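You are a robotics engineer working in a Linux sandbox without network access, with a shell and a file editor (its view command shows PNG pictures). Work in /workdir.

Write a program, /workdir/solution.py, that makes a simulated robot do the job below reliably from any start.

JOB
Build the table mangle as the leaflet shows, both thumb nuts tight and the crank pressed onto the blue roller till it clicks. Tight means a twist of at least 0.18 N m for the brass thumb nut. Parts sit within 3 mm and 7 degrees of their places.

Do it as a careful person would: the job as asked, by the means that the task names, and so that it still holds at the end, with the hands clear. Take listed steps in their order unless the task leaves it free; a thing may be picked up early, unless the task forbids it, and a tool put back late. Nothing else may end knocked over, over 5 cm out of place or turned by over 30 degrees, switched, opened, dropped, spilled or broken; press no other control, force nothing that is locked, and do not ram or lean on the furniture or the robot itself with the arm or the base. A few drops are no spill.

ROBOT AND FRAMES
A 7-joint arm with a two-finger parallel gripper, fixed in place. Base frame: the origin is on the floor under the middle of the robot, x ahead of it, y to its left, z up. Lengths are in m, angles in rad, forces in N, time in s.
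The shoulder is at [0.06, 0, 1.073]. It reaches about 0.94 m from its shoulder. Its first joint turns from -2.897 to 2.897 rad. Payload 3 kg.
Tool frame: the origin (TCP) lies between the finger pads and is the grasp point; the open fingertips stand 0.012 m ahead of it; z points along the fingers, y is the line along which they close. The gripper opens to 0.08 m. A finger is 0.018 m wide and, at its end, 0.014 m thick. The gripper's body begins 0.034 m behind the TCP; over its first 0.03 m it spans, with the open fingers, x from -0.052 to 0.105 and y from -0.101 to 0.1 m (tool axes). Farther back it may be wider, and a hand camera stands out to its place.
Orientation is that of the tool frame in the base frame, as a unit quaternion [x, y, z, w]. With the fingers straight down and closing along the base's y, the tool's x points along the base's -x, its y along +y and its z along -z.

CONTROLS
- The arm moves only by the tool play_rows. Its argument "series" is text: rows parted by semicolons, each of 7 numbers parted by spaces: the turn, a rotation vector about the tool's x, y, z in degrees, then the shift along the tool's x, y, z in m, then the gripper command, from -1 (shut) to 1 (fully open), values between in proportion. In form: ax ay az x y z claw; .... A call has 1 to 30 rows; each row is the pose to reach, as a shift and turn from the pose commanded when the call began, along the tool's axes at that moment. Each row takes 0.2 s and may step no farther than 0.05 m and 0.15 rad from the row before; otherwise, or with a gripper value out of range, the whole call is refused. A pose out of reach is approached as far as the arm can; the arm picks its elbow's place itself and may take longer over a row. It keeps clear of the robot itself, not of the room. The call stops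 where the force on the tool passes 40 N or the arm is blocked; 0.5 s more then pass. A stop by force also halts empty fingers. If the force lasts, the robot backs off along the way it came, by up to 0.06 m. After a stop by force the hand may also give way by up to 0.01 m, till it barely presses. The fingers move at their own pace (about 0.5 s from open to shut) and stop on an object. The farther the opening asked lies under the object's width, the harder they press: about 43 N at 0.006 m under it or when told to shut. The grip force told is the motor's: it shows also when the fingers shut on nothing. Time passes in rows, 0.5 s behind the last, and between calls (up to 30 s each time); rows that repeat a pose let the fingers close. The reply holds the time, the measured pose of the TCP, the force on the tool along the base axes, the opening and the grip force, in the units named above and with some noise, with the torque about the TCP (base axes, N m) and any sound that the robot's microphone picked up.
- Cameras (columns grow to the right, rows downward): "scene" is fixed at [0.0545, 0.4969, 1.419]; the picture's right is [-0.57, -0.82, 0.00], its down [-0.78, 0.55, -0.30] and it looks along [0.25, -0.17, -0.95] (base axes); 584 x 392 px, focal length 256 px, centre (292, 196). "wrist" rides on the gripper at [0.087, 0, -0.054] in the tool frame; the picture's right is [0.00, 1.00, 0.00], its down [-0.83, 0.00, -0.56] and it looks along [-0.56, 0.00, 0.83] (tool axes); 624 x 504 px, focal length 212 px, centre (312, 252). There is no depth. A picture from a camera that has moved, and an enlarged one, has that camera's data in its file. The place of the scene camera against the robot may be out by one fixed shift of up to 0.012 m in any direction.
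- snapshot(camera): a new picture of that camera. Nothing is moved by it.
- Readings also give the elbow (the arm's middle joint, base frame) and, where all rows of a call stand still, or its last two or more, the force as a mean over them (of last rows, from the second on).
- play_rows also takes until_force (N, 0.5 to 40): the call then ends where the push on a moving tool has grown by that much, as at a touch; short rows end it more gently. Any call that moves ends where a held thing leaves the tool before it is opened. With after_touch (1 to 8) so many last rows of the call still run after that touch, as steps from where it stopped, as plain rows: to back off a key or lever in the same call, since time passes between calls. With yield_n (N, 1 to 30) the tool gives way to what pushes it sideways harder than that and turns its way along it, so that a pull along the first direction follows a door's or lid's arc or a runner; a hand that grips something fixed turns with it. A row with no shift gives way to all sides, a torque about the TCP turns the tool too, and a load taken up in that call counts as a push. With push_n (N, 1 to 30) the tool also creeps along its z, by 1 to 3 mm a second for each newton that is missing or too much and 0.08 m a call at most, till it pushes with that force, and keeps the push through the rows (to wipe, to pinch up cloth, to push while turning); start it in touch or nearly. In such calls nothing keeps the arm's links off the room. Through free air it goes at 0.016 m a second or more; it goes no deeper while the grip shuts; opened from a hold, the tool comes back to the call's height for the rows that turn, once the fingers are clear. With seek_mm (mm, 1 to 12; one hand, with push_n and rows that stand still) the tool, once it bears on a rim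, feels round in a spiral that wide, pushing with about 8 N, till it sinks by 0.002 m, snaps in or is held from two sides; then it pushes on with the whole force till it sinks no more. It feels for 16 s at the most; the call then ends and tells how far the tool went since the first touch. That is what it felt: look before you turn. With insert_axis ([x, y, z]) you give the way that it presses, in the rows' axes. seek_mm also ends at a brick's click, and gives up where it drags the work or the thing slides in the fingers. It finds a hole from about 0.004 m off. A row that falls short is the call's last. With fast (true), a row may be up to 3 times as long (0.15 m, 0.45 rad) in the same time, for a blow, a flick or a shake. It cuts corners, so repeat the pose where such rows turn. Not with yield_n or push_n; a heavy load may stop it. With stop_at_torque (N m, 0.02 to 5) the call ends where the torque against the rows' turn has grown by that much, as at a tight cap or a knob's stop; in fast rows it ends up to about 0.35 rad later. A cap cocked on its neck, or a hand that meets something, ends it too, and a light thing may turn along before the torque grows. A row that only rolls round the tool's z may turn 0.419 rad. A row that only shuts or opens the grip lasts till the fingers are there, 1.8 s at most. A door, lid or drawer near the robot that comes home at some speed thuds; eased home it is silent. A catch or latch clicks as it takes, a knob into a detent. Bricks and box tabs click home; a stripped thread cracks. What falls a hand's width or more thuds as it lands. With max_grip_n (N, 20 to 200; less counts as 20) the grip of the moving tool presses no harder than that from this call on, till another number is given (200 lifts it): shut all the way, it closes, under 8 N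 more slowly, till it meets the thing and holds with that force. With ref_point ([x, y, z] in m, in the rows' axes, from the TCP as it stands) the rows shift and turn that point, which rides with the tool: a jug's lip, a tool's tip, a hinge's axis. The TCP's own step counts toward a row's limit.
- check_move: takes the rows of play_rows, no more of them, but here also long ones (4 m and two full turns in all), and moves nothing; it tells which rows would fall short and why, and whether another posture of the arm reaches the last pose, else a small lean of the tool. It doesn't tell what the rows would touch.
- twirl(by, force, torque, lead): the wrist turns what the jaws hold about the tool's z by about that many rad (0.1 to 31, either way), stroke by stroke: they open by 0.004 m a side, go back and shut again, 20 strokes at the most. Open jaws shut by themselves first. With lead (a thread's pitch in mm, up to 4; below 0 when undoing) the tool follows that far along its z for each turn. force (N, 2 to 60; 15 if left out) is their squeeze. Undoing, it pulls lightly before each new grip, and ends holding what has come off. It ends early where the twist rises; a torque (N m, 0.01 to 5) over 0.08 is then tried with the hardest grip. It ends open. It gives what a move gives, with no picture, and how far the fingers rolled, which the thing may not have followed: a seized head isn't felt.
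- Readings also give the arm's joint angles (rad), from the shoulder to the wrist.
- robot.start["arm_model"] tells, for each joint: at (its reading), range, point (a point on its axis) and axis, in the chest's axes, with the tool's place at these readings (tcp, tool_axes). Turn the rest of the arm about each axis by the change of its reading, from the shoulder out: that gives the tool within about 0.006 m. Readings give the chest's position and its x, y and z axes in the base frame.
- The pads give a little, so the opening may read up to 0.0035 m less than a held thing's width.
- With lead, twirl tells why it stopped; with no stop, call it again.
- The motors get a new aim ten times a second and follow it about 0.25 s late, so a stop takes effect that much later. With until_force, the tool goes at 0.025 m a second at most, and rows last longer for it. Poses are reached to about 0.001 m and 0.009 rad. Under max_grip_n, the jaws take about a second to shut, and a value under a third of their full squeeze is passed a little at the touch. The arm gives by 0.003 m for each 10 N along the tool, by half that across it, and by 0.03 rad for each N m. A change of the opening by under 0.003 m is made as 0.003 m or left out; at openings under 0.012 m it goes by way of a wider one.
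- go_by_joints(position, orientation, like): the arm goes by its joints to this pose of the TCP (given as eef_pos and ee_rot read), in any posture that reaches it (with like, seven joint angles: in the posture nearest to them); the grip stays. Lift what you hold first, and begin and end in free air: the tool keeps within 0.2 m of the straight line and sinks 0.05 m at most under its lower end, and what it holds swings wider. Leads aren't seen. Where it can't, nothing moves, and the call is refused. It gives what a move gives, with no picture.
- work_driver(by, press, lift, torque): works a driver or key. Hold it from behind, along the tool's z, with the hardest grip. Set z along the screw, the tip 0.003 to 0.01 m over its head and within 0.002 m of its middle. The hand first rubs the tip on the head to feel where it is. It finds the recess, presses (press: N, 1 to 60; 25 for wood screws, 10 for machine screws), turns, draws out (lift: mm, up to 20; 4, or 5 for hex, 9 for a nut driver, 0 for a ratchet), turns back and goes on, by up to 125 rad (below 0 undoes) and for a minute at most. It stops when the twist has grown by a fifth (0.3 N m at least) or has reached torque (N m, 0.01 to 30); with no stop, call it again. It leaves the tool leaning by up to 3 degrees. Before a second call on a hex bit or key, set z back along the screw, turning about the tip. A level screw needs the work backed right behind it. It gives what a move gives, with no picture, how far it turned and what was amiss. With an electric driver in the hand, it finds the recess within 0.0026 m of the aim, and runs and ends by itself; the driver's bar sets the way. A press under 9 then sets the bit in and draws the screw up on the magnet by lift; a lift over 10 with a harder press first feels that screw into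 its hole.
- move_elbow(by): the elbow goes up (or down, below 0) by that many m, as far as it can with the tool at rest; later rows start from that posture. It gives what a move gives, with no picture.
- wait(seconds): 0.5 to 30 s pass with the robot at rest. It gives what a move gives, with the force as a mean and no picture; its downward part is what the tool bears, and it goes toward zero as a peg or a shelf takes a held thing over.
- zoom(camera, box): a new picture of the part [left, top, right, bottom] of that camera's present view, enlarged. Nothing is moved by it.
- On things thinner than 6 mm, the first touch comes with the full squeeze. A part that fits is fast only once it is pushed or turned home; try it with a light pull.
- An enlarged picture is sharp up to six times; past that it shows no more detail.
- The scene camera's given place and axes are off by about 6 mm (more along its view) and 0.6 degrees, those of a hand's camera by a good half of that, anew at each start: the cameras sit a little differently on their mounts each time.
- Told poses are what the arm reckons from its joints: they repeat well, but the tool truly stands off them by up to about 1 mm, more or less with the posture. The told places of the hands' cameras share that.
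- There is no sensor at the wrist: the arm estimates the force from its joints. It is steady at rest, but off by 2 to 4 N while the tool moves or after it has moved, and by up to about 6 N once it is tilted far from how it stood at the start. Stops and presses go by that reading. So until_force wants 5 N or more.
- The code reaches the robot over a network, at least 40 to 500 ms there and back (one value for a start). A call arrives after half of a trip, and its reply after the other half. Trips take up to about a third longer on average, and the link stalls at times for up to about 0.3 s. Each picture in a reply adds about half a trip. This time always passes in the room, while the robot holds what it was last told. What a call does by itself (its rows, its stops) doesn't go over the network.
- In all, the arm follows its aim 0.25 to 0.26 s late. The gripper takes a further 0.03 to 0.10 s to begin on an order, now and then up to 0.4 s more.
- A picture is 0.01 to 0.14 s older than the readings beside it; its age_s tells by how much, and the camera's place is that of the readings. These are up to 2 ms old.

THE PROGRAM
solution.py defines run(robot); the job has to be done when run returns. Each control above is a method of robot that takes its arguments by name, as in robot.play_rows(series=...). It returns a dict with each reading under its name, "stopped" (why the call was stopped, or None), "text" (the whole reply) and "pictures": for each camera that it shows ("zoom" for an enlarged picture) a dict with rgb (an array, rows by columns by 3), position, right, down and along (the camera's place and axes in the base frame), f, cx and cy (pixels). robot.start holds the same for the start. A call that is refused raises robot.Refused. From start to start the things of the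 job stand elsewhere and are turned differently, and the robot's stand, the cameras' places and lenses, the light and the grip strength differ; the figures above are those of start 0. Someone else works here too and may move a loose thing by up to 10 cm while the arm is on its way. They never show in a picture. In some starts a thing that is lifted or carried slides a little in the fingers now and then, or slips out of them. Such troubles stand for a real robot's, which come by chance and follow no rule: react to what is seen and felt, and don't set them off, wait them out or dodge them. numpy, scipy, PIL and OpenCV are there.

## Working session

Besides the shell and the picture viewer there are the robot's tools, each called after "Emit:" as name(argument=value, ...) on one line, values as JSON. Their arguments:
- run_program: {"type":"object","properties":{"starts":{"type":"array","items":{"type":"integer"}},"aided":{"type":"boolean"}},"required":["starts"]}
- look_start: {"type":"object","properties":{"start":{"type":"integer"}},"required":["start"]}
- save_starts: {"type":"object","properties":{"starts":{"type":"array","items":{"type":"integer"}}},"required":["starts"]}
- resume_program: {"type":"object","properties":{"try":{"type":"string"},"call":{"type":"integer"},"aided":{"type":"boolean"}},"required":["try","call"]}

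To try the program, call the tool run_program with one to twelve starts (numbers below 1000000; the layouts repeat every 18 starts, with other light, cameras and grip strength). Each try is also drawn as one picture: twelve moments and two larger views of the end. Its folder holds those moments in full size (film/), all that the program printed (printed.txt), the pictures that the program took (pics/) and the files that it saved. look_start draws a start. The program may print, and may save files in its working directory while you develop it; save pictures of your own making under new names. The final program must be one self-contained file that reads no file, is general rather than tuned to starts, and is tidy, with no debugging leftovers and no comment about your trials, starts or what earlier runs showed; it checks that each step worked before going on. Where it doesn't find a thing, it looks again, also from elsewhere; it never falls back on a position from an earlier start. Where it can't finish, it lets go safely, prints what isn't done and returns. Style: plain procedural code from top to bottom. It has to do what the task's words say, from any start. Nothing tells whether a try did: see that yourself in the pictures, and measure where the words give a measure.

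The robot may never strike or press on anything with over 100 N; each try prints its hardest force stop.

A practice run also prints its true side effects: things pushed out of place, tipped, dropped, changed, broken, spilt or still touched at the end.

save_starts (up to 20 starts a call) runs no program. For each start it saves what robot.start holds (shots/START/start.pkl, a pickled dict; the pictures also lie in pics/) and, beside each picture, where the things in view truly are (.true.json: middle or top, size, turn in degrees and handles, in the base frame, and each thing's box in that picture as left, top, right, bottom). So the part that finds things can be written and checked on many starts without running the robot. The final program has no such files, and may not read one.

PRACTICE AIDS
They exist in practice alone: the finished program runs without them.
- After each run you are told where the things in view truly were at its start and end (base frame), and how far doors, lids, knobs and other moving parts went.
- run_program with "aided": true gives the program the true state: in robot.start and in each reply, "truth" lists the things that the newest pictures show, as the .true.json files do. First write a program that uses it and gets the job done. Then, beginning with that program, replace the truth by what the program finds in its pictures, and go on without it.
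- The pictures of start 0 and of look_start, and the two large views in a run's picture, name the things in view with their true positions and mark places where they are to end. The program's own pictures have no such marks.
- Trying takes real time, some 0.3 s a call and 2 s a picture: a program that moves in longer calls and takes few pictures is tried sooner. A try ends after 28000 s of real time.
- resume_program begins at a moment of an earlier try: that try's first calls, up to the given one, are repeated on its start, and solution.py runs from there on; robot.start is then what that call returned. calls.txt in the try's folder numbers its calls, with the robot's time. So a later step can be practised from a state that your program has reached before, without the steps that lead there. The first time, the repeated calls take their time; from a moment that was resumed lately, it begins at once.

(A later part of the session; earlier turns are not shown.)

```bash
cd /workdir; cat src/80_build.py; cat dev/devlib.py; cat dev/build.sh dev/resume.sh dev/lg.sh dev/rp.sh dev/off.py dev/o_way.py dev/ed.py
```

```text
# ---------------------------------------------------------------- putting parts in

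STAND_OFF = 10
TWO_WAYS = [np.eye(4), turn(Z, 180)]
ANY_WAY = [turn(Z, yaw) for yaw in range(0, 360, 15)]


def frame_from_here(points):
    """The frame's pose as the hand's camera sees it round the points, free of the arm's own errors."""
    view = photo(apply(state.frame, points * MM), 6)
    screens = placed(state.built) + [(SHAPES[state.held.name], view.tool @ state.held.T)]
    T, share, _ = fit(FRAME, state.frame, [view], trust(0.7, 0.1), (2.5, 2, 1.5, 1, 0.7, 0.7), screens)
    centre = pose(points.mean(0) * MM); log('frame here %.2f' % share, g6(inv(state.frame) @ T @ centre, centre)); show(view, FRAME, T)  # dev
    return T if share > 0.4 else state.frame


def line_up(step):
    """Brings the held part to its way in and measures it against the frame; gives the tool's pose at the seat."""
    held, frame = state.held, None
    held.tries += 1
    x = step.place[0, 3] / MM
    marks = box((x - 15, x + 15) if x else (-110, 110), (-30, 30), (90, 160) if x else (10, 160))
    for _ in range(4):
        seat, room = seat_for(held.T, held.width, step)
        log('seat room %.1f' % room)  # dev
        if room < 0.5:
            held.tries += 1
            raise Trouble("the hand has no room to put the %s in as it holds it" % step.name)
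        way_in = pose(-step.way * (step.depth + STAND_OFF) * MM) @ seat
        if step.aside and frame is None:
            travel(state.frame @ shift(y=-step.aside) @ way_in @ inv(held.T))
            frame = frame_from_here(marks if step.name == "top bar" else box((-110, 110), (-70, -20), (10, 60)))
        travel(state.frame @ way_in @ inv(held.T))
        before = held.T
        look_in_hand(trust(0.05, 0.1))
        if max(distance(before, held.T)) < 2:
            state.way_back = -state.frame[:3, :3] @ step.way, state.aim
            return (frame_from_here(marks) if frame is None else frame) @ seat @ inv(held.T)
    raise Trouble("the %s keeps sliding in the fingers" % step.name)


def work_in(seated, step, enough):
    """Feels the held part along its way to the seat till it is within so many millimetres. Where it catches, it is
    tried a little to each side, first to the side that it is pushed to."""
    way = state.frame[:3, :3] @ step.way
    sides = np.array([Y, np.cross(step.way, Y)]) @ state.frame[:3, :3].T
    beyond = 0 if step.early else 1.5
    for k, aside in enumerate([(0, 0), (1, 0), (-1, 0), (1.8, 0), (0, 1), (0, -1), (-1.8, 0)]):
        goal = pose((aside @ sides + beyond * way) * MM) @ seated
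        if k:
            move(pose(-way * (left + 5) * MM) @ goal, step=5)
        left = feel(goal, way, step.force, max(12, step.depth / 5))
        if left - beyond < enough:
            log('WENT IN', step.name, k, ((aside @ sides) @ state.frame[:3, :3]).round(1), 'tool x', (state.aim[:3, 0] @ state.frame[:3, :3]).round(1)) if k else None  # dev
            return
        if not k:
            sides *= np.where(sides @ state.force < 0, -1, 1)[:, None]
        move(pose(-way * (left + 5) * MM) @ goal, step=10)
    raise Trouble("the %s did not go in" % step.name)


def lower_in(step):
    """Lets the held part down into its place and leaves it there."""
    work_in(line_up(step), step, 2)
    shelf = step.name == "feed shelf"
    state.built.append(Part(step.name, raised(let_go(5 if shelf else 3).T, -step.early)))
    if shelf:
        state.way_back = -state.aim[:3, 2], state.aim @ shift(z=-45)
    draw_back()


def twist_while_turning(strokes):
    """The mean twist about the vertical that the arm feels as the tool turns on clockwise, a little at a time."""
    readings = []
    for _ in range(strokes):
        play([state.aim @ turn(Z, 6)] * 2)
        readings.append(state.reply["ft_torque"][2])
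    log('twist', readings)  # dev
    return np.mean(readings[strokes // 3:])


def tighten(over_nut):
    """Twirls the nut under the tool down its stud, and turns it on with the hardest grip till it bears the twist."""
    for _ in range(3):
        for _ in range(4):
            reply = note(state.robot.twirl(by=31, torque=0.3, lead=1))
            state.aim, state.opening = state.tool, state.width
            log('twirl', reply['stopped'], reply.get('fingers rolled'), on_board(state.tool[:3, 3]))  # dev
            if reply["stopped"]:
                break
        move(pose(over_nut, state.aim[:3, :3]) @ turn(Z, np.degrees(0.3 - state.joints[6])), step=2)
        idle = twist_while_turning(6)
        set_opening(0)
        twist = twist_while_turning(9) - idle
        log('TWIST %.2f w %.1f' % (twist, state.width), state.heard)  # dev
        set_opening(37)
        if twist > 0.18:
            return True
    return False


def screw_on(step):
    """Sets the held nut on its stud, searching round where it meets the stud's tip, and turns it till it is tight."""
    seated = line_up(step)
    if feel(seated, -Z, 8) > 1.5:
        play([state.aim] * 2, push_n=8, seek_mm=3)
        log('seek', state.reply['stopped'], g6(inv(state.frame) @ state.tool, inv(state.frame) @ seated))  # dev
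    if (state.tool - seated)[2, 3] > 4 * MM:
        raise Trouble("the thumb nut did not go onto its stud")
    state.built.append(Part(step.name, raised(state.tool @ state.held.T, -step.early)))
    state.held = None
    if not tighten(at_height(state.tool, seated[2, 3] - (step.early - 0.5) * MM)[:3, 3]):
        state.faults.append("a thumb nut did not get tight")
    draw_back()


def press_on(step):
    """Slides the held crank onto the blue roller's shaft and presses till it clicks."""
    seated = line_up(step)
    way = state.frame[:3, :3] @ step.way
    state.heard = ""
    work_in(seated, step, 3)
    for _ in range(16):
        if "snap" in state.heard or "click" in state.heard:
            break
        play([pose(way * MM) @ state.aim] * 2)
        log('press', on_board(state.tool[:3, 3]), state.force @ state.frame[:3, :3], state.heard)  # dev
    else:
        raise Trouble("the crank did not click")
    state.way_back = None
    state.built.append(Part(step.name, seated @ state.held.T))
    move(pose(way * ((seated - state.aim)[:3, 3] @ way)) @ state.aim, step=2)
    let_go()
    move(raised(state.aim, HOVER), step=10)
    note(state.robot.wait(seconds=25))


# ---------------------------------------------------------------- the leaflet's steps

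def step_for(name, place, turns, depth, fasten=lower_in, early=0, way=-Z, lean=40, aside=0, force=11):
    """A step: the part's place in the frame, its like turns there, and how far before it the way in begins. The part
    is let go early by so much; one that hides the frame is first held aside by so much, to look past it."""
    seats = [pose(-way * early * MM) @ place @ T for T in turns]
    return SimpleNamespace(name=name, place=place, seats=seats, depth=depth, fasten=fasten, early=early, way=way,
                           lean=lean, aside=aside, force=force)


STEPS = [
    step_for("gutter", shift(z=12), TWO_WAYS, 125),
    *[step_for("brass bearing", shift(s * UPRIGHT_X, 0, 30), TWO_WAYS, 38, early=67) for s in ENDS],
    step_for("plain roller", shift(z=51), TWO_WAYS, 95),
    step_for("blue roller", shift(z=89), TWO_WAYS[:1], 57),
    *[step_for("black bearing", shift(s * UPRIGHT_X, 0, 96), TWO_WAYS, 39) for s in ENDS],
    *[step_for("spring", shift(s * UPRIGHT_X, 0, 110), ANY_WAY, 25) for s in ENDS],
    step_for("top bar", shift(z=POST_TOP), TWO_WAYS, 26, aside=70),
    *[step_for("thumb nut", shift(s * UPRIGHT_X, -s * STUD_Y, 142), ANY_WAY, 11, screw_on, early=6, lean=2) for s in ENDS],
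    step_for("crank", shift(124.5, 0, 89), [np.eye(4), turn(X, 180)], 18, press_on, way=-X, force=8),
    step_for("feed shelf", shift(0, -52, 12), TWO_WAYS, 18, lean=70, aside=48, force=8),
]


def measure(part, step):
    """Looks how a part sits in the frame. Gives its offset from its place in the frame's millimetres and how many
    degrees it is askew, or None where it does not show there."""
    views = [None]
    for _ in range(2):
        views = look_at(centre_of(part), radius_of(part.name) + (22 if part.name in SMALL else 0), part, views[0])
        frame = follow_frame(views, (4, 3, 2, 1.5, 1, 0.7), 2)
        seen = frame @ inv(state.frame)
        screens = [(FRAME, frame)] + [(SHAPES[other.name], seen @ other.T) for other in state.built if other is not part]
        guesses, belief = [seen @ part.T, frame @ step.place], trust(2, 3)
        if part.name == "crank":
            guesses = [frame @ step.place @ turn(X, angle) for angle in range(-180, 1, 10)]
        elif part.name.endswith("roller"):
            guesses = [frame @ shift(x) @ step.place for x in (-3, 0, 3)]
        elif part.name == "spring":
            guesses, belief = [frame @ shift(z=z) @ step.place for z in (0, 10)], trust((2, 2, 0.03), 3)
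        T, share, _ = best_fit(SHAPES[part.name], guesses, views, belief, (3, 2, 1.5, 1, 0.7, 0.5), screens)
        built_log(part, step, inv(frame) @ T, share, views, T, frame)  # dev
        if share > 0.45:
            part.T = inv(seen) @ T
            return offset_of(inv(frame) @ T, step)
    return None


def offset_of(T, step):
    point = middle_of(step.name) * (step.name != "crank")
    axes = [0] if step.name == "crank" or step.name.endswith("roller") else [2] if len(step.seats) > 2 else [0, 2]
    askew = max(np.degrees(np.arccos(min(1, abs(T[:3, k] @ step.place[:3, k])))) for k in axes)
    return (apply(T, point) - apply(step.place, point)) / MM, askew


def slide_roller(part, mm):
    """Slides a roller along its axis, holding it by its body, or by the crank's hub once that is on."""
    by_hub = any(other.name == "crank" for other in state.built)
    z, width = on_board(part.T[:3, 3])[2], 22 if by_hub else 38
    places = [(129.5 - mm, 0, -22), (129.5 - mm, 180, 22)] if by_hub else [(-22, 0, 0), (22, 180, 0)]
    tools = [state.frame @ shift(x, 0, z) @ pointing_down(yaw, tilt) for x, yaw, tilt in places]
    tool = next((tool for tool in tools if in_reach(tool, raised(tool, HOVER))), None)
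    if tool is None:
        raise Trouble("the hand cannot get at the %s" % part.name)
    state.opening = width + 12
    travel(raised(tool, HOVER))
    close_on(tool, Z, width)
    move(pose(state.frame[:3, 0] * mm * MM) @ state.aim, step=1)
    set_opening(width + 12)
    draw_back()


def centre_roller(number):
    """A roller has play along its axis and can creep; this keeps it in the middle."""
    part, step = state.built[number], STEPS[number]
    for _ in range(3):
        found = measure(part, step)
        if found is None or abs(found[0][0]) < 1.3:
            return
        log('CENTRE', part.name, found[0])  # dev
        slide_roller(part, -found[0][0])


def confirm(number):
    """Checks that a step's part sits in its place; one that does not counts as loose again."""
    part, step = state.built[number], STEPS[number]
    if step.name.endswith("roller"):
        centre_roller(number)
    found = measure(part, step)
    if found and (np.linalg.norm(found[0]) < 2.8 and found[1] < 7 or step.fasten is not lower_in):
        return
    if step.fasten is lower_in:
        state.built.remove(part)
        state.loose += [part] * bool(found)
    raise Trouble("the %s does not sit as it should" % step.name)


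def carry_out(number):
    """One step of the leaflet, tried again where something goes wrong."""
    step = STEPS[number]
    checkpoint(); log('=====', number, step.name)  # dev
    for _ in range(8):
        try:
            draw_back()
            if len(state.built) == number:
                if state.held and (state.held.tries > 1 or state.held.name != step.name):
                    put_down()
                if not state.held:
                    if step.name == "black bearing":
                        centre_roller(BLUE_ROLLER)
                    fetch(step)
                step.fasten(step)
            return confirm(number)
        except (Trouble, state.robot.Refused) as trouble:
            print("Trying again: %s." % trouble)
            log('TROUBLE', trouble); checkpoint()  # dev
    raise Trouble("the %s could not be fitted" % step.name)


BLUE_ROLLER = 4


def inspect():
    """A last look at all that is built."""
    centre_roller(BLUE_ROLLER)
    for part, step in zip(state.built, STEPS):
        found = measure(part, step)
        if found is None or np.linalg.norm(found[0]) > 3 or found[1] > 7:
            state.faults.append("the %s may not sit in its place" % step.name)


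def clear_hand():
    """Sets down what is still held and takes the hand well away."""
    draw_back()
    if state.held:
        put_down()
    state.opening = FULL_OPENING
    travel(state.board @ shift(0, -170, 280) @ pointing_down(-90))


def begin(robot):
    arm = {key: np.array(value) for key, value in robot.start["arm_model"].items()}
    arm["chest"] = np.array(robot.start["chest position"])
    vars(state).update(robot=robot, arm=arm, shoulder=arm["chest"] + arm["point"][0], mount=np.eye(4),
                       focal=robot.start["pictures"]["wrist"]["f"], opening=FULL_OPENING, heard="", way_back=None,
                       built=[], loose=[], leaflet=[], held=None, faults=[], surveys=0)
    note(robot.start)
    state.aim = state.tool


def run(robot):
    robot = Spy(robot)  # dev
    resume(robot) if CP else None  # dev
    if not CP:  # dev
        begin(robot)
    try:
        if not CP:  # dev
            find_frame()
        for number in range(len(state.built), len(STEPS)):
            carry_out(number)
        inspect()
    except (Trouble, robot.Refused) as trouble:
        state.faults.append(str(trouble))
    try:
        if state.leaflet:
            clear_hand()
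    except (Trouble, robot.Refused) as trouble:
        state.faults.append(str(trouble))
    if len(state.built) < len(STEPS):
        state.faults.append("still to be fitted: " + ", ".join(step.name for step in STEPS[len(state.built):]))
    print("Not done: %s." % "; ".join(state.faults) if state.faults else "The mangle is built.")
    report()  # dev

# ---- dev helpers
import json, os, time
np.set_printoptions(precision=2, suppress=True, linewidth=190)
TRUTH = []; CP = None
NAME = {'mangle gutter':'gutter','drive roller':'blue roller','coil spring':'spring','mangle top bar':'top bar','brass thumb nut':'thumb nut','black roller crank':'crank'}
def g6(A, B): d = gap(A, B); return np.r_[d[:3] / MM, np.degrees(d[3:])].round(1)
def log(*a):
    with open('log.txt', 'a') as f: print('[%d]' % getattr(state, 'calls', 0), *a, file=f)
def show(view, shape, T, back=0):
    im = view.rgb[:, :, ::-1].copy()
    if shape is not None:
        for p in edge_points(SHAPES[shape] if isinstance(shape, str) else shape, T, view, view.screens)[1]:
            cv2.circle(im, tuple(int(round(x * 8)) for x in p - .5), 7, (0, 255, 0), -1, cv2.LINE_AA, 3)
    cv2.imwrite('s%03d.jpg' % (state.calls - back), im)
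def keep_view(v, name, **extra):
    cv2.imwrite(name + '.png', v.rgb[:, :, ::-1])
    json.dump(dict(position=v.told[:3,3].tolist(), right=v.told[:3,0].tolist(), down=v.told[:3,1].tolist(), along=v.told[:3,2].tolist(), f=v.f, cx=v.centre[0], cy=v.centre[1], width=state.width, **extra), open(name + '.json', 'w'))
def keep_views(views, name):
    for i, v in enumerate(views): keep_view(v, '%s%03d_%d' % (name, state.calls, i))
    checkpoint(quiet=True)
def checkpoint(quiet=False):
    import pickle
    d = {k: getattr(state, k) for k in ('mount','frame','aim','opening','focal','arm','shoulder','grey','calls','way_back','faults','surveys','joints','leaflet','board') if hasattr(state, k)}
    d.update(built=[(p.name, p.T) for p in state.built], loose=[(p.name, p.T) for p in state.loose], held=state.held, truth=TRUTH)
    pickle.dump(d, open('cp%03d.pkl' % state.calls, 'wb'))
    if not quiet: log('CHECKPOINT cpu %.0f' % time.process_time())
def nearest_truth(p, name=None):
    ts = [t for t in TRUTH if t['call'] >= state.calls - 2 and t['n'] in SHAPES and name in (None, t['n'])]
    return min(ts, key=lambda t: np.linalg.norm(t['centre'] - p)) if ts else None
def seen_log(best, score, spot, views):
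    p = centre_of(best) if best else spot; t = nearest_truth(p)
    log('match', best and best.name, '%.2f' % score, on_board(p).round(), best and 'lean %.0f' % lean_of(best.name, best.T), t and 'truth %s T%d %s' % (t['n'], t['tilt'], ((p - t['centre']) / MM).round(1)))
    show(views[1], best and best.name, best and best.T)
    if not best or score < .7 or (t and t['n'] != best.name): keep_views(views, 'close')
def built_log(part, step, rel, share, views, T, frame):
    t = nearest_truth(centre_of(part), part.name); o = offset_of(rel, step); F = [u for u in TRUTH if 'frame' in u['n']]
    tr = ''
    if t and F:
        R = state.frame[:3, :3]; tr = 'truth %s T%d' % ((((np.array(t['centre']) - F[0]['centre']) @ R) / MM + [0, -9, 79] - apply(step.place, middle_of(part.name)) / MM).round(1), t['tilt'])
    log('SITS %s %.2f' % (part.name, share), o[0].round(1), '%.1f' % o[1], tr, 'frame', g6(inv(state.frame) @ frame @ step.place, step.place)[:3]); show(views[1], part.name, T)
    if share < .6: keep_views(views, 'sits')
class Spy:
    def __init__(s, r): s.r = r; s.start = r.start; s.Refused = r.Refused; state.calls = 0; s.eat(r.start)
    def eat(s, rep):
        for t in rep.get('truth') or []:
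            n = NAME.get(t['name'], t['name'])
            TRUTH[:] = [u for u in TRUTH if not (u['n'] == n and (n not in SMALL or np.linalg.norm(np.subtract(u['centre'], t['centre'])) < .01))] + [dict(t, n=n, call=state.calls)]
        return rep
    def __getattr__(s, n):
        def f(**k):
            state.calls += 1; rep = s.eat(getattr(s.r, n)(**k))
            with open('replies.txt', 'a') as g: print(state.calls, n, {a: b for a, b in k.items() if a != 'series'}, rep['text'].replace('\n', ' | ') if n != 'zoom' else '', file=g)
            if n != 'zoom':
                tail = rep['text'].split('chest axes')[-1].partition('\n')[2].replace('\n', ' | ')
                if tail and n != 'twirl' and not ('until_force' in k and tail.startswith('stopped in row') and 'grown' in tail and 'heard' not in tail): log('   TEXT', tail[:200])
            return rep
        return f
def resume(robot):
    import pickle, base64
    d = pickle.loads(base64.b64decode(CP))
    vars(state).update(robot=robot, heard=''); note(robot.start)
    TRUTH[:] = d.pop('truth', TRUTH); d.pop('joints', None)
    for k, v in d.items(): setattr(state, k, [Part(*p) for p in v] if k in ('built', 'loose') else v)
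def report():
    log('END', state.faults, 'cpu %.0f' % time.process_time(), 't', state.reply['t'])
#!/bin/sh
cd /workdir; cat src/[0-8]*.py dev/devlib.py "$@" > solution.py; python -c "import solution"; python -m pyflakes solution.py 2>/dev/null | grep -v "imported but"
#!/bin/sh
# usage: resume.sh checkpoint.pkl extra.py
cd /workdir; cp="$1"; shift; cat src/[0-8]*.py dev/devlib.py "$@" > solution.py; echo "CP = '$(base64 -w0 $cp)'" >> solution.py; python -c "import solution"
#!/bin/sh
# usage: lg.sh rundir first last : log lines of calls first..last without the noise
awk -v a=${2:-0} -v b=${3:-99999} '{n=substr($1,2)+0} n>=a&&n<=b' /workdir/runs/$1/log.txt | grep -v "^\[[0-9]*\]    \(still\|brass\|black\|spring\|thumb\|crank\|gutter\|plain\|blue\|top\|feed\)\|CHECKPOINT\|TEXT stopped in row [0-9]*: the force on the tool changed" | sed 's/stopped in row .*tool  /STOP /' | cut -c1-${4:-170}
#!/bin/sh
# usage: rp.sh rundir first last : replies
awk -v a=$2 -v b=$3 '$1>=a&&$1<=b' /workdir/runs/$1/replies.txt | sed 's/| ee_rot[^|]*//; s/| elbow.*chest axes: \[\[[^|]*//; s/play_rows //' | cut -c1-${4:-330}
import sys,json,glob,os,time,pickle
for f in sorted(glob.glob('/workdir/src/[0-8]*.py')): exec(compile(open(f).read(),f,'exec'))
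np.set_printoptions(precision=2,suppress=True,linewidth=190)
_s=pickle.load(open('/workdir/shots/0/start.pkl','rb'))
state.arm={k:np.array(v) for k,v in _s['arm_model'].items()}; state.arm['chest']=np.array(_s['chest position']); state.shoulder=state.arm['chest']+state.arm['point'][0]
state.mount=np.eye(4); state.focal=212; state.leaflet=[]
def load(n,width=None):
    d=json.load(open(n+'.json')); d['rgb']=cv2.imread(n+'.png')[:,:,::-1].copy()
    state.width=width if width is not None else d.get('width',80); v=as_view(d); v.meta=d; v.name='/'.join(n.split('/')[-2:]); return v
def true_frame(d):
    f=[t for t in json.load(open(d+'/truth.json')) if 'frame' in t['name']][0]
    return pose([*f['centre'][:2],.729])@turn(Z,f['yaw'])@shift(0,9,0)
def use(d):
    state.mount,state.frame=np.load(f'/workdir/dev/cal/{os.path.basename(d)}.npy')
def overlay(v,items,screens=()):
    im=v.rgb[:,:,::-1].copy()
    for shape,T in items:
        Q,px,n=edge_points(shape,T,v,[*v.screens,*screens])
        for p in px: cv2.circle(im,tuple(int(round(x*8)) for x in p-.5),7,(0,255,0),-1,cv2.LINE_AA,3)
    cv2.putText(im,getattr(v,'name',''),(4,16),0,.55,(0,255,255),1); return im
def sheet(ims,cols,sc=1,out='/workdir/dev/t.png'):
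    ims=[cv2.resize(i,None,fx=sc,fy=sc,interpolation=cv2.INTER_AREA) for i in ims]
    h=max(i.shape[0] for i in ims); w=max(i.shape[1] for i in ims)
    ims=[np.pad(i,((0,h-i.shape[0]),(0,w-i.shape[1]),(0,0))) for i in ims]
    while len(ims)%cols: ims.append(ims[0]*0)
    cv2.imwrite(out,np.vstack([np.hstack(ims[i:i+cols]) for i in range(0,len(ims),cols)]))
def g6(A,B): d=gap(A,B); return np.r_[d[:3]/MM,np.degrees(d[3:])]
NAME={'mangle gutter':'gutter','drive roller':'blue roller','coil spring':'spring','mangle top bar':'top bar','brass thumb nut':'thumb nut','black roller crank':'crank'}
def truths(d):
    out=[]
    for t in json.load(open(d+'/truth.json')):
        n=NAME.get(t['name'],t['name'])
        if n in SHAPES: out.append((n,np.array(t['centre']),t))
    return out
def mosaic(d,i):
    a,b=load(f'{d}/survey{i}0'),load(f'{d}/survey{i}1'); f=a.f*.75
    def span(v): return (np.array([[0,0],[624,504]])-v.centre)/v.f
    lo=np.minimum(span(a)[0],span(b)[0]); hi=np.maximum(span(a)[1],span(b)[1]); lo[0]=max(span(a)[0,0],span(b)[0,0]); hi[0]=min(span(a)[1,0],span(b)[1,0])
    size=((hi-lo)*f).astype(int); g=np.stack(np.meshgrid(np.arange(size[0]),np.arange(size[1])),-1)+.5; flat=g/f+lo
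    im=sample(a.rgb,flat*a.f+a.centre); pb=flat*b.f+b.centre; m=inside(b,pb,0)&~inside(a,flat*a.f+a.centre,0); im[m]=sample(b.rgb,pb)[m]
    state.width=80; v=as_view(dict(a.meta,rgb=im,f=f,cx=-lo[0]*f,cy=-lo[1]*f)); v.name=f'{d[-2:]}/{i}'; return v
def log(*a): print(*a)
def restore(f):
    d=pickle.load(open(f,'rb')); d.pop('truth',None)
    for k,v in d.items(): setattr(state,k,[Part(*p) for p in v] if k in('built','loose') else v)
    state.width=state.held.width if state.held else state.opening; state.tool=state.aim
def paths(f):
    for l in open(f):
        q0,aim,ser,q1=json.loads(l); aim=np.array(aim)
        rows=[np.array(r.split(),float) for r in ser.split(';')]
        yield np.array(q0),[aim@pose(r[3:6],Rotation.from_rotvec(np.radians(r[:3])).as_matrix()) for r in rows],np.array(q1)
def seen_log(*a): pass
def show(*a): pass
def keep_views(*a): pass
def built_log(*a): pass
def checkpoint(*a): pass
exec(open('/workdir/dev/off.py').read())
restore('runs/028_start11/cp141.pkl'); state.leaflet=[]
print(state.joints, state.arm['range'].T, joint_margin(state.joints), free_room(state.aim))
print('elbow up', elbow_up(state.aim))
for mm in (10,20,40,60,100,150):
    print(mm, track(line(state.aim,raised(state.aim,mm),30),state.joints))
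goals=[]
def travel(g): goals.append(g); raise Trouble('x')
part=state.loose[-1]; print(part.name,on_board(centre_of(part)))
try: look_at(centre_of(part), radius_of(part.name)+10, part)
except Trouble: pass
g=goals[0]; print(on_board(g[:3,3]), heading(g[:,0]), heading(state.aim[:,0]), elbow_up(g))
lowest=max(state.aim[2,3],g[2,3])
for z in lowest, lowest+.04, lowest+.1:
    start,end=at_height(state.aim,z),at_height(g,z)
    up,down=line(state.aim,start,30),line(end,g,25)
    for across in crossings(start,end):
        print(z,in_reach(end),track(up,state.joints),track(up+across+down,state.joints))
def sub(path, old, new, count=1):
    path = '/workdir/src/' + [f for f in __import__('os').listdir('/workdir/src') if f.startswith(path)][0]
    s = open(path).read()
    assert old in s, (path, old)
    open(path, 'w').write(s.replace(old, new, count))
def cut(path, first, last, new):
    path = '/workdir/src/' + [f for f in __import__('os').listdir('/workdir/src') if f.startswith(path)][0]
    s = open(path).read(); a = s.index(first); b = s.index(last, a) if last else len(s)
    open(path, 'w').write(s[:a] + new + s[b:])
```

```bash
cd /workdir; grep -n "=====\|TROUBLE\|END" runs/030_start7/log.txt | tail -30; ls runs/030_start7/cp*.pkl | tail -20; sh dev/lg.sh 030_start7 540 700 | head -70
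```

```text
6:[12] ===== 0 gutter
68:[70] TROUBLE the hand has no room to put the gutter in as it holds it
125:[130] ===== 1 brass bearing
140:[157] ===== 2 brass bearing
154:[183] ===== 3 plain roller
170:[216] ===== 4 blue roller
185:[247] ===== 5 black bearing
200:[276] ===== 6 black bearing
215:[305] ===== 7 spring
234:[336] ===== 8 spring
243:[346] TROUBLE the spring does not lie in the hand as it should
251:[360] ===== 9 top bar
265:[387] ===== 10 thumb nut
286:[430] ===== 11 thumb nut
315:[511] ===== 12 crank
335:[541] ===== 13 feed shelf
349:[560] TROUBLE no clear way was found
357:[565] TROUBLE no clear way was found
368:[576] TROUBLE no clear way was found
377:[582] TROUBLE no clear way was found
386:[588] TROUBLE no clear way was found
395:[594] TROUBLE no clear way was found
405:[601] TROUBLE no clear way was found
414:[607] TROUBLE no clear way was found
416:[608] END ['a thumb nut did not get tight', 'the feed shelf could not be fitted', 'still to be fitted: feed shelf'] cpu 233 t 1456.6
runs/030_start7/cp564.pkl
runs/030_start7/cp565.pkl
runs/030_start7/cp574.pkl
runs/030_start7/cp575.pkl
runs/030_start7/cp576.pkl
runs/030_start7/cp580.pkl
runs/030_start7/cp581.pkl
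runs/030_start7/cp582.pkl
runs/030_start7/cp586.pkl
runs/030_start7/cp587.pkl
runs/030_start7/cp588.pkl
runs/030_start7/cp592.pkl
runs/030_start7/cp593.pkl
runs/030_start7/cp594.pkl
runs/030_start7/cp599.pkl
runs/030_start7/cp600.pkl
runs/030_start7/cp601.pkl
runs/030_start7/cp605.pkl
runs/030_start7/cp606.pkl
runs/030_start7/cp607.pkl
[541] SITS crank 0.82 [-0.2  0.4  0.3] 0.7 truth [  0.3 -26.7 -28. ] T90 frame [ 0.4 -0.4  0. ]
[541] ===== 13 feed shelf
[545] match feed shelf 0.87 [-230. -180.   27.] lean 0 truth feed shelf T0 [ 0.  -0.  -0.6]
[545] grip feed shelf [-65.   0.  29.] [-0.91 -0.42  0.  ] tilt 62 30
[548] hover fit 0.95 [ 0.9  0.5  0.3  0.3 -0.4  0.2]
[550] feel 30.0 left -0.4 F [-3.1 -0.9  1.3] None [ 0.1  0.4 -0.3 -0.3 -0.1 -0.2]
[551] gripped w 14.2 of 16.0 F [-2.9 -0.8  1.8] [ 0.5  0.  -0.2  0.  -0.2 -0.2]
[552] in hand 0.97/0.96 w 14.2 [-0.6 -0.6 -1.3  0.6  0.1 -0.3] [-0.5 -0.2 -0.6  0.5  0.9 -0.6]
[553] seat room 6.8
[557] frame here 0.66 [ 0.3  0.4 -1.1 -0.   0.  -0.2]
[557] DETOUR [ 0.13  0.47 -0.39  2.47  2.38  1.01  0.32] [  67.26 -104.5    68.89] [ 67.26 -56.5   68.89] 9.199999999924186
[559] DETOUR [ 0.27  0.11 -0.38  2.6   0.09  0.44 -0.06] [  59.17 -175.42  130.01] [ 67.26 -56.5   68.89] 9.199999999924186
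[560] TROUBLE no clear way was found
[560] seat room 6.8
[562] frame here 0.68 [ 0.4  0.5 -1.2 -0.   0.  -0.2]
[562] DETOUR [ 0.11  0.47 -0.36  2.47  2.37  1.    0.31] [  67.26 -104.5    68.89] [ 67.26 -56.5   68.89] 9.199999999924186
[564] DETOUR [ 0.24  0.11 -0.35  2.6   0.09  0.44 -0.06] [  59.17 -175.42  130.01] [ 67.26 -56.5   68.89] 9.199999999924186
[565] TROUBLE no clear way was found
[565] put down feed shelf [  77.33 -236.71   28.9 ] tilt 62 lean 0 tested 1
[567] feel 20.0 left 0.4 F [-1.3 -3.  -1.2] None [ 0.7  0.7  0.4 -0.  -0.1 -0.1]
[574] match feed shelf 0.89 [  11. -240.   27.] lean 0 truth feed shelf T0 [ 0.6 -0.6 -0.8]
[574] grip feed shelf [65. -0. 29.] [-0.91  0.42  0.  ] tilt 62 30
[574] DETOUR [ 0.39 -0.02 -0.29  2.74 -0.01  0.42  0.11] [ -35.34 -219.54  137.51] [ -66.51 -284.54   45.77] 4.235036312931324
[575] DETOUR [ 0.38  0.11 -0.28  2.6   0.07  0.44 -0.05] [ -40.36 -175.4   130.01] [ -66.51 -284.54   45.77] 4.235036312931324
[576] TROUBLE no clear way was found
[580] match feed shelf 0.90 [  11. -240.   27.] lean 0 truth feed shelf T0 [ 0.3 -0.5 -0.3]
[580] grip feed shelf [65. -0. 29.] [-0.91  0.42  0.  ] tilt 62 30
[580] DETOUR [ 0.37 -0.09 -0.55  2.82 -0.11  0.4   0.45] [  60.53 -244.01  136.47] [ -66.42 -285.05   46.38] 4.235036312931421
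[581] DETOUR [ 0.39  0.12 -0.53  2.6   0.13  0.44 -0.09] [  69.87 -176.77  130.01] [ -66.42 -285.05   46.38] 4.235036312931421
[582] TROUBLE no clear way was found
[586] match feed shelf 0.90 [  11. -240.   27.] lean 0 truth feed shelf T0 [ 0.4 -0.7 -0.4]
[586] grip feed shelf [65. -0. 29.] [-0.91  0.42  0.  ] tilt 62 30
[586] DETOUR [ 0.69  0.03 -0.63  2.69  0.04  0.43  0.54] [ -19.41 -199.95  137.  ] [ -66.27 -285.01   46.17] 4.235036312931317
[587] DETOUR [ 0.72  0.13 -0.64  2.6   0.17  0.45 -0.12] [ -21.24 -173.65  130.01] [ -66.27 -285.01   46.17] 4.235036312931317
[588] TROUBLE no clear way was found
[592] match feed shelf 0.87 [  11. -240.   27.] lean 0 truth feed shelf T0 [ 0.1 -0.5 -0.3]
[592] grip feed shelf [65. -0. 29.] [-0.91  0.42  0.  ] tilt 62 30
[592] DETOUR [ 0.67 -0.12 -0.88  2.82 -0.23  0.41  0.53] [  60.64 -244.28  136.82] [ -66.46 -285.24   46.36] 4.2350363129314355
[593] DETOUR [ 0.78  0.17 -0.89  2.59  0.3   0.46 -0.21] [  70.05 -176.8   130.01] [ -66.46 -285.24   46.36] 4.2350363129314355
[594] TROUBLE no clear way was found
[595] elbow 0.012 [ 0.89  0.2  -0.99  2.59  0.37  0.47  1.3 ] [ 0.5  0.1 -0.2 -0.1 -0.1 -0. ]
[599] match feed shelf 0.90 [  11. -240.   27.] lean 0 truth feed shelf T0 [ 0.4 -0.8 -0.5]
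[599] grip feed shelf [65. -0. 29.] [-0.91  0.42  0.  ] tilt 62 30
[599] DETOUR [ 1.09  0.04 -1.02  2.69  0.08  0.43  0.52] [ -19.46 -200.13  136.95] [ -66.22 -284.85   46.11] 4.235036312931387
[600] DETOUR [ 0.94  0.16 -0.85  2.59  0.28  0.46 -0.2 ] [ -21.31 -173.66  130.01] [ -66.22 -284.85   46.11] 4.235036312931387
[601] TROUBLE no clear way was found
[605] match feed shelf 0.87 [  11. -240.   27.] lean 0 truth feed shelf T0 [ 0.4 -0.7 -0.8]
[605] grip feed shelf [65. -0. 29.] [-0.91  0.42  0.  ] tilt 62 30
[605] DETOUR [ 0.97 -0.19 -1.22  2.8  -0.43  0.44  0.67] [  60.73 -244.19  136.72] [ -66.25 -284.9    45.87] 4.235036312931363
[606] DETOUR [ 1.82 -0.24 -2.05  2.58 -0.48  0.49  0.35] [  70.13 -176.81  130.01] [ -66.25 -284.9    45.87] 4.235036312931363
[607] TROUBLE no clear way was found
[608] END ['a thumb nut did not get tight', 'the feed shelf could not be fitted', 'still to be fitted: feed shelf'] cpu 233 t 1456.6
```

```bash
cd /workdir; sh dev/lg.sh 030_start14 20 100 | head -70; sh dev/lg.sh 030_start4 25 80 | head -50; sh dev/rp.sh 030_start4 44 52
```

```text
[22] match crank 0.68 [  71. -111.   10.] lean 0 truth crank T89 [-0.4 -1.5 -0.1]
[22] spot [   2. -244.    8.] len 34 area 755 ['brass bearing', 'black bearing', 'thumb nut', 'crank']
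[26] match brass bearing 0.78 [   2. -242.    8.] lean 0 truth brass bearing T0 [-0.4 -1.3  0.8]
[26] spot [-356.  -61.    8.] len 33 area 449 ['brass bearing', 'black bearing', 'thumb nut', 'crank']
[30] match thumb nut 0.90 [-355.  -62.    9.] lean 0 truth thumb nut T0 [ 0.1 -1.5  0.2]
[30] spot [-351. -238.    8.] len 33 area 236 ['black bearing', 'spring', 'crank']
[34] match black bearing 0.86 [-351. -239.   13.] lean 0 truth black bearing T0 [ 0.  -1.6  0.6]
[34] spot [-261. -201.    8.] len 28 area 235 ['black bearing', 'spring', 'crank']
[38] match black bearing 0.85 [-262. -201.   12.] lean 0 truth black bearing T0 [-0.4 -1.4 -0.2]
[38] spot [-392.  -76.    8.] len 31 area 183 ['brass bearing', 'thumb nut', 'crank']
[42] match thumb nut 0.89 [-400.  -77.    8.] lean 0 truth thumb nut T0 [ 0.6 -1.7 -0.3]
[42] spot [-284. -267.    8.] len 19 area 156 ['spring', 'crank']
[46] match spring 0.64 [-284. -272.   12.] lean 0 truth spring T0 [-0.6 -0.8 -0.2]
[46] spot [-168.  -61.    8.] len 30 area 141 ['spring']
[50] match spring 0.71 [-170.  -62.   11.] lean 0 truth spring T0 [-0.  -1.1 -0.9]
[50] spot [-394. -196.    8.] len 18 area 113 ['brass bearing', 'crank']
[54] match brass bearing 0.79 [-409. -196.    8.] lean 0 truth brass bearing T0 [-0.2 -1.2  0.6]
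[54] survey done; missing []
[58] match gutter 0.93 [   0. -182.    8.] lean 0 truth gutter T0 [ 0.3 -1.  -0.6]
[58] grip gutter [-31   0  18] [0. 1. 0.] tilt 0 69.4
[60] hover fit 0.92 [ 0.8 -0.6 -0.3  0.1  0.  -0.1]
[62] feel 30.0 left -0.0 F [ 0.1 -1.3  0.1] None [-1.2 -0.2 -0.  -0.1  0.2 -0.1]
[63] gripped w 55.4 of 55.4 F [ 0.  -0.9  0.5] [-0.9  0.6  0.1  0.1  0.2 -0.1]
[64] in hand 0.66/0.69 w 55.4 [ 0.3  0.1 -0.6  0.  -0.3  0. ] [ 0.7  0.1 -1.1 -0.1 -0.2  0. ]
[65] seat room 0.4
[65] TROUBLE the hand has no room to put the gutter in as it holds it
[65] put down gutter [ -21.47 -172.45   17.74] tilt 0 lean 0 tested 1
[65] DETOUR [ 1.07  0.27 -0.05  2.7   0.09  0.17 -1.43] [  32.4  -182.01   56.12] [ -21.47 -172.45   37.74] 14.958502839771471
[66] DETOUR [ 1.11  0.1  -0.11  2.6   0.02  0.44 -0.02] [  23.95 -141.73  130.03] [ -21.47 -172.45   37.74] 14.958502839771471
[67] TROUBLE no clear way was found
[67] put down gutter [ -21.47 -172.45   17.74] tilt 0 lean 0 tested 1
[67] DETOUR [ 1.07  0.11 -0.06  2.6   0.02  0.44  1.55] [  23.95 -141.73  130.03] [ -21.47 -172.45   37.74] 14.958502839771471
[68] DETOUR [ 1.09  0.11 -0.09  2.6   0.02  0.44 -0.02] [  23.95 -141.73  130.03] [ -21.47 -172.45   37.74] 14.958502839771471
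[69] TROUBLE no clear way was found
[69] put down gutter [ -21.47 -172.45   17.74] tilt 0 lean 0 tested 1
[69] DETOUR [ 1.06  0.1  -0.05  2.6   0.02  0.44  1.55] [  23.95 -141.73  130.03] [ -21.47 -172.45   37.74] 14.958502839771471
[70] DETOUR [ 1.21  0.11 -0.2   2.6   0.05  0.44 -0.02] [  23.95 -141.73  130.03] [ -21.47 -172.45   37.74] 14.958502839771471
[71] TROUBLE no clear way was found
[71] put down gutter [ -21.47 -172.45   17.74] tilt 0 lean 0 tested 1
[71] DETOUR [ 1.04  0.1  -0.04  2.6   0.02  0.44  1.56] [  23.95 -141.73  130.03] [ -21.47 -172.45   37.74] 14.958502839771471
[72] DETOUR [ 1.19  0.1  -0.18  2.6   0.04  0.44 -0.03] [  23.95 -141.73  130.03] [ -21.47 -172.45   37.74] 14.958502839771471
[73] TROUBLE no clear way was found
[73] put down gutter [ -21.47 -172.45   17.74] tilt 0 lean 0 tested 1
[73] DETOUR [ 1.02  0.1  -0.02  2.6   0.01  0.44  1.56] [  23.95 -141.73  130.03] [ -21.47 -172.45   37.74] 14.958502839771471
[74] DETOUR [ 1.15  0.1  -0.15  2.6   0.04  0.44 -0.02] [  23.95 -141.73  130.03] [ -21.47 -172.45   37.74] 14.958502839771471
[75] TROUBLE no clear way was found
[75] put down gutter [ -21.47 -172.45   17.74] tilt 0 lean 0 tested 1
[75] DETOUR [ 1.13  0.11 -0.12  2.6   0.03  0.44  1.54] [  23.95 -141.73  130.03] [ -21.47 -172.45   37.74] 14.958502839771471
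[76] DETOUR [ 1.15  0.11 -0.14  2.6   0.03  0.44 -0.01] [  23.95 -141.73  130.03] [ -21.47 -172.45   37.74] 14.958502839771471
[77] TROUBLE no clear way was found
[77] put down gutter [ -21.47 -172.45   17.74] tilt 0 lean 0 tested 1
[77] DETOUR [ 1.1   0.1  -0.1   2.6   0.03  0.44  1.54] [  23.95 -141.73  130.03] [ -21.47 -172.45   37.74] 14.958502839771471
[78] DETOUR [ 1.13  0.1  -0.12  2.6   0.03  0.44 -0.01] [  23.95 -141.73  130.03] [ -21.47 -172.45   37.74] 14.958502839771471
[79] TROUBLE no clear way was found
[79] put down gutter [ -21.47 -172.45   17.74] tilt 0 lean 0 tested 1
[79] DETOUR [ 1.08  0.1  -0.07  2.6   0.03  0.44  1.54] [  23.95 -141.73  130.03] [ -21.47 -172.45   37.74] 14.958502839771471
[80] DETOUR [ 1.23  0.11 -0.22  2.6   0.05  0.44 -0.02] [  23.95 -141.73  130.03] [ -21.47 -172.45   37.74] 14.958502839771471
[81] END ['the gutter could not be fitted', 'no clear way was found', 'still to be fitted: gutter, brass bearing, brass bearing, plain roller, blue roller, black bearing,
[26] match brass bearing 0.73 [-147. -156.    8.] lean 0 truth brass bearing T0 [-0.3  1.2  1.5]
[26] spot [-229. -187.    8.] len 33 area 530 ['brass bearing', 'black bearing', 'thumb nut', 'crank']
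[30] match thumb nut 0.88 [-230. -186.    8.] lean 0 truth thumb nut T0 [-0.4  0.6  0.4]
[30] spot [-348. -229.    8.] len 31 area 510 ['brass bearing', 'black bearing', 'thumb nut', 'crank']
[34] match thumb nut 0.91 [-346. -227.    8.] lean 0 truth thumb nut T0 [-0.3  0.5  0.7]
[34] spot [-293. -261.    8.] len 25 area 258 ['black bearing', 'spring', 'crank']
[38] match None 0.50 [-293. -261.    8.] None truth black bearing T0 [-32.5 -51.7  -3.5]
[38] spot [-206. -290.   -1.] len 24 area 251 ['black bearing', 'spring', 'crank']
[42] match spring 0.51 [-208. -282.   11.] lean 0 truth spring T0 [-1.7  1.  -0.9]
[42] spot [-420. -177.   -1.] len 32 area 242 ['brass bearing', 'black bearing', 'crank']
[46] match black bearing 0.86 [-409. -179.   12.] lean 0 truth black bearing T0 [-0.3  1.   0.3]
[46] spot [  25. -267.    8.] len 29 area 180 ['brass bearing', 'black bearing', 'crank']
[50] match brass bearing 0.81 [  24. -280.    8.] lean 0 truth brass bearing T0 [-0.7  1.1  1.3]
[50] spot [-169.  -60.    8.] len 29 area 140 ['black bearing', 'spring']
[54] match spring 0.82 [-170.  -63.   12.] lean 0 truth spring T0 [-0.5  0.5  0.3]
[54] spot [221.  -1.   8.] len 45 area 111 ['black bearing', 'spring', 'crank']
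[59] match None 0.50 [221.  -1.   8.] None truth plain roller T90 [-76.7  58.8 -10.5]
[59] survey done; missing ['black bearing']
[63] match gutter 0.91 [   0. -183.    7.] lean 0 truth gutter T0 [-0.3  0.7 -0.2]
[63] grip gutter [-31   0  18] [0. 1. 0.] tilt 0 69.4
[65] hover fit 0.92 [ 1.1 -0.9  0.   0.2  0.  -0. ]
[67] feel 30.0 left -0.4 F [-0.5  1.2 -0.8] None [ 0.1 -0.1 -0.4  0.1 -0.2 -0. ]
[68] gripped w 55.2 of 55.4 F [-0.6  1.6 -0.9] [ 0.1 -0.1 -0.3 -0.1 -0.2  0.1]
[69] in hand 0.61/0.69 w 55.2 [ 0.3 -0.  -0.3  0.   0.   0.1] [ 2.1  0.  -0.6 -0.1  0.   0.2]
[70] seat room 1.0
[71]    TEXT heard: thud | stopped in row 12: the held thing left the tool; the commanded pose is now the measured one
[71] TROUBLE the gutter has slipped out of the fingers
[77]    large gutter 0.74 [269.  24.   9.]
[77] survey, large done; missing ['black bearing']
[77] spot [  -5. -116.    8.] len 198 area 3025 ['black bearing']
44 zoom {'camera': 'wrist', 'box': [74, 3, 455, 310]} 
45 {} t: 156.1 | eef_pos: [-0.0552, 0.7503, 0.8142] | ft_force: [-1.6, -0.9, -0.1] | ft_torque: [-0.05, -0.18, 0.26] | grip_width: 0.08 | finger_force: 0.0 | joint angles: [1.553, 1.018, 0.258, 1.183, -0.269, 0.976, -0.25] 
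46 zoom {'camera': 'wrist', 'box': [192, 2, 575, 311]} 
47 {} t: 161.7 | eef_pos: [0.1378, 0.3563, 0.8234] | ft_force: [0.0, 1.8, 1.3] | ft_torque: [-0.22, 0.08, 0.21] | grip_width: 0.08 | finger_force: 0.1 | joint angles: [1.138, 0.068, 0.202, 2.831, -0.066, 0.239, -0.166] 
48 zoom {'camera': 'wrist', 'box': [84, 69, 371, 301]} 
49 {} t: 163.3 | eef_pos: [0.2161, 0.3558, 0.8233] | ft_force: [0.0, 0.0, 0.4] | ft_torque: [-0.12, -0.07, 0.14] | grip_width: 0.08 | finger_force: 0.1 | joint angles: [1.005, 0.113, 0.138, 2.756, -0.054, 0.271, -0.375] 
50 zoom {'camera': 'wrist', 'box': [244, 69, 533, 303]} 
51 {} t: 168.4 | eef_pos: [0.135, 0.5944, 0.8686] | ft_force: [-0.1, 0.5, 0.2] | ft_torque: [-0.13, -0.02, 0.17] | grip_width: 0.08 | finger_force: 0.2 | joint angles: [1.204, 0.447, 0.246, 2.037, -0.173, 0.674, -0.536] 
52 zoom {'camera': 'wrist', 'box': [187, 148, 322, 257]} 
```

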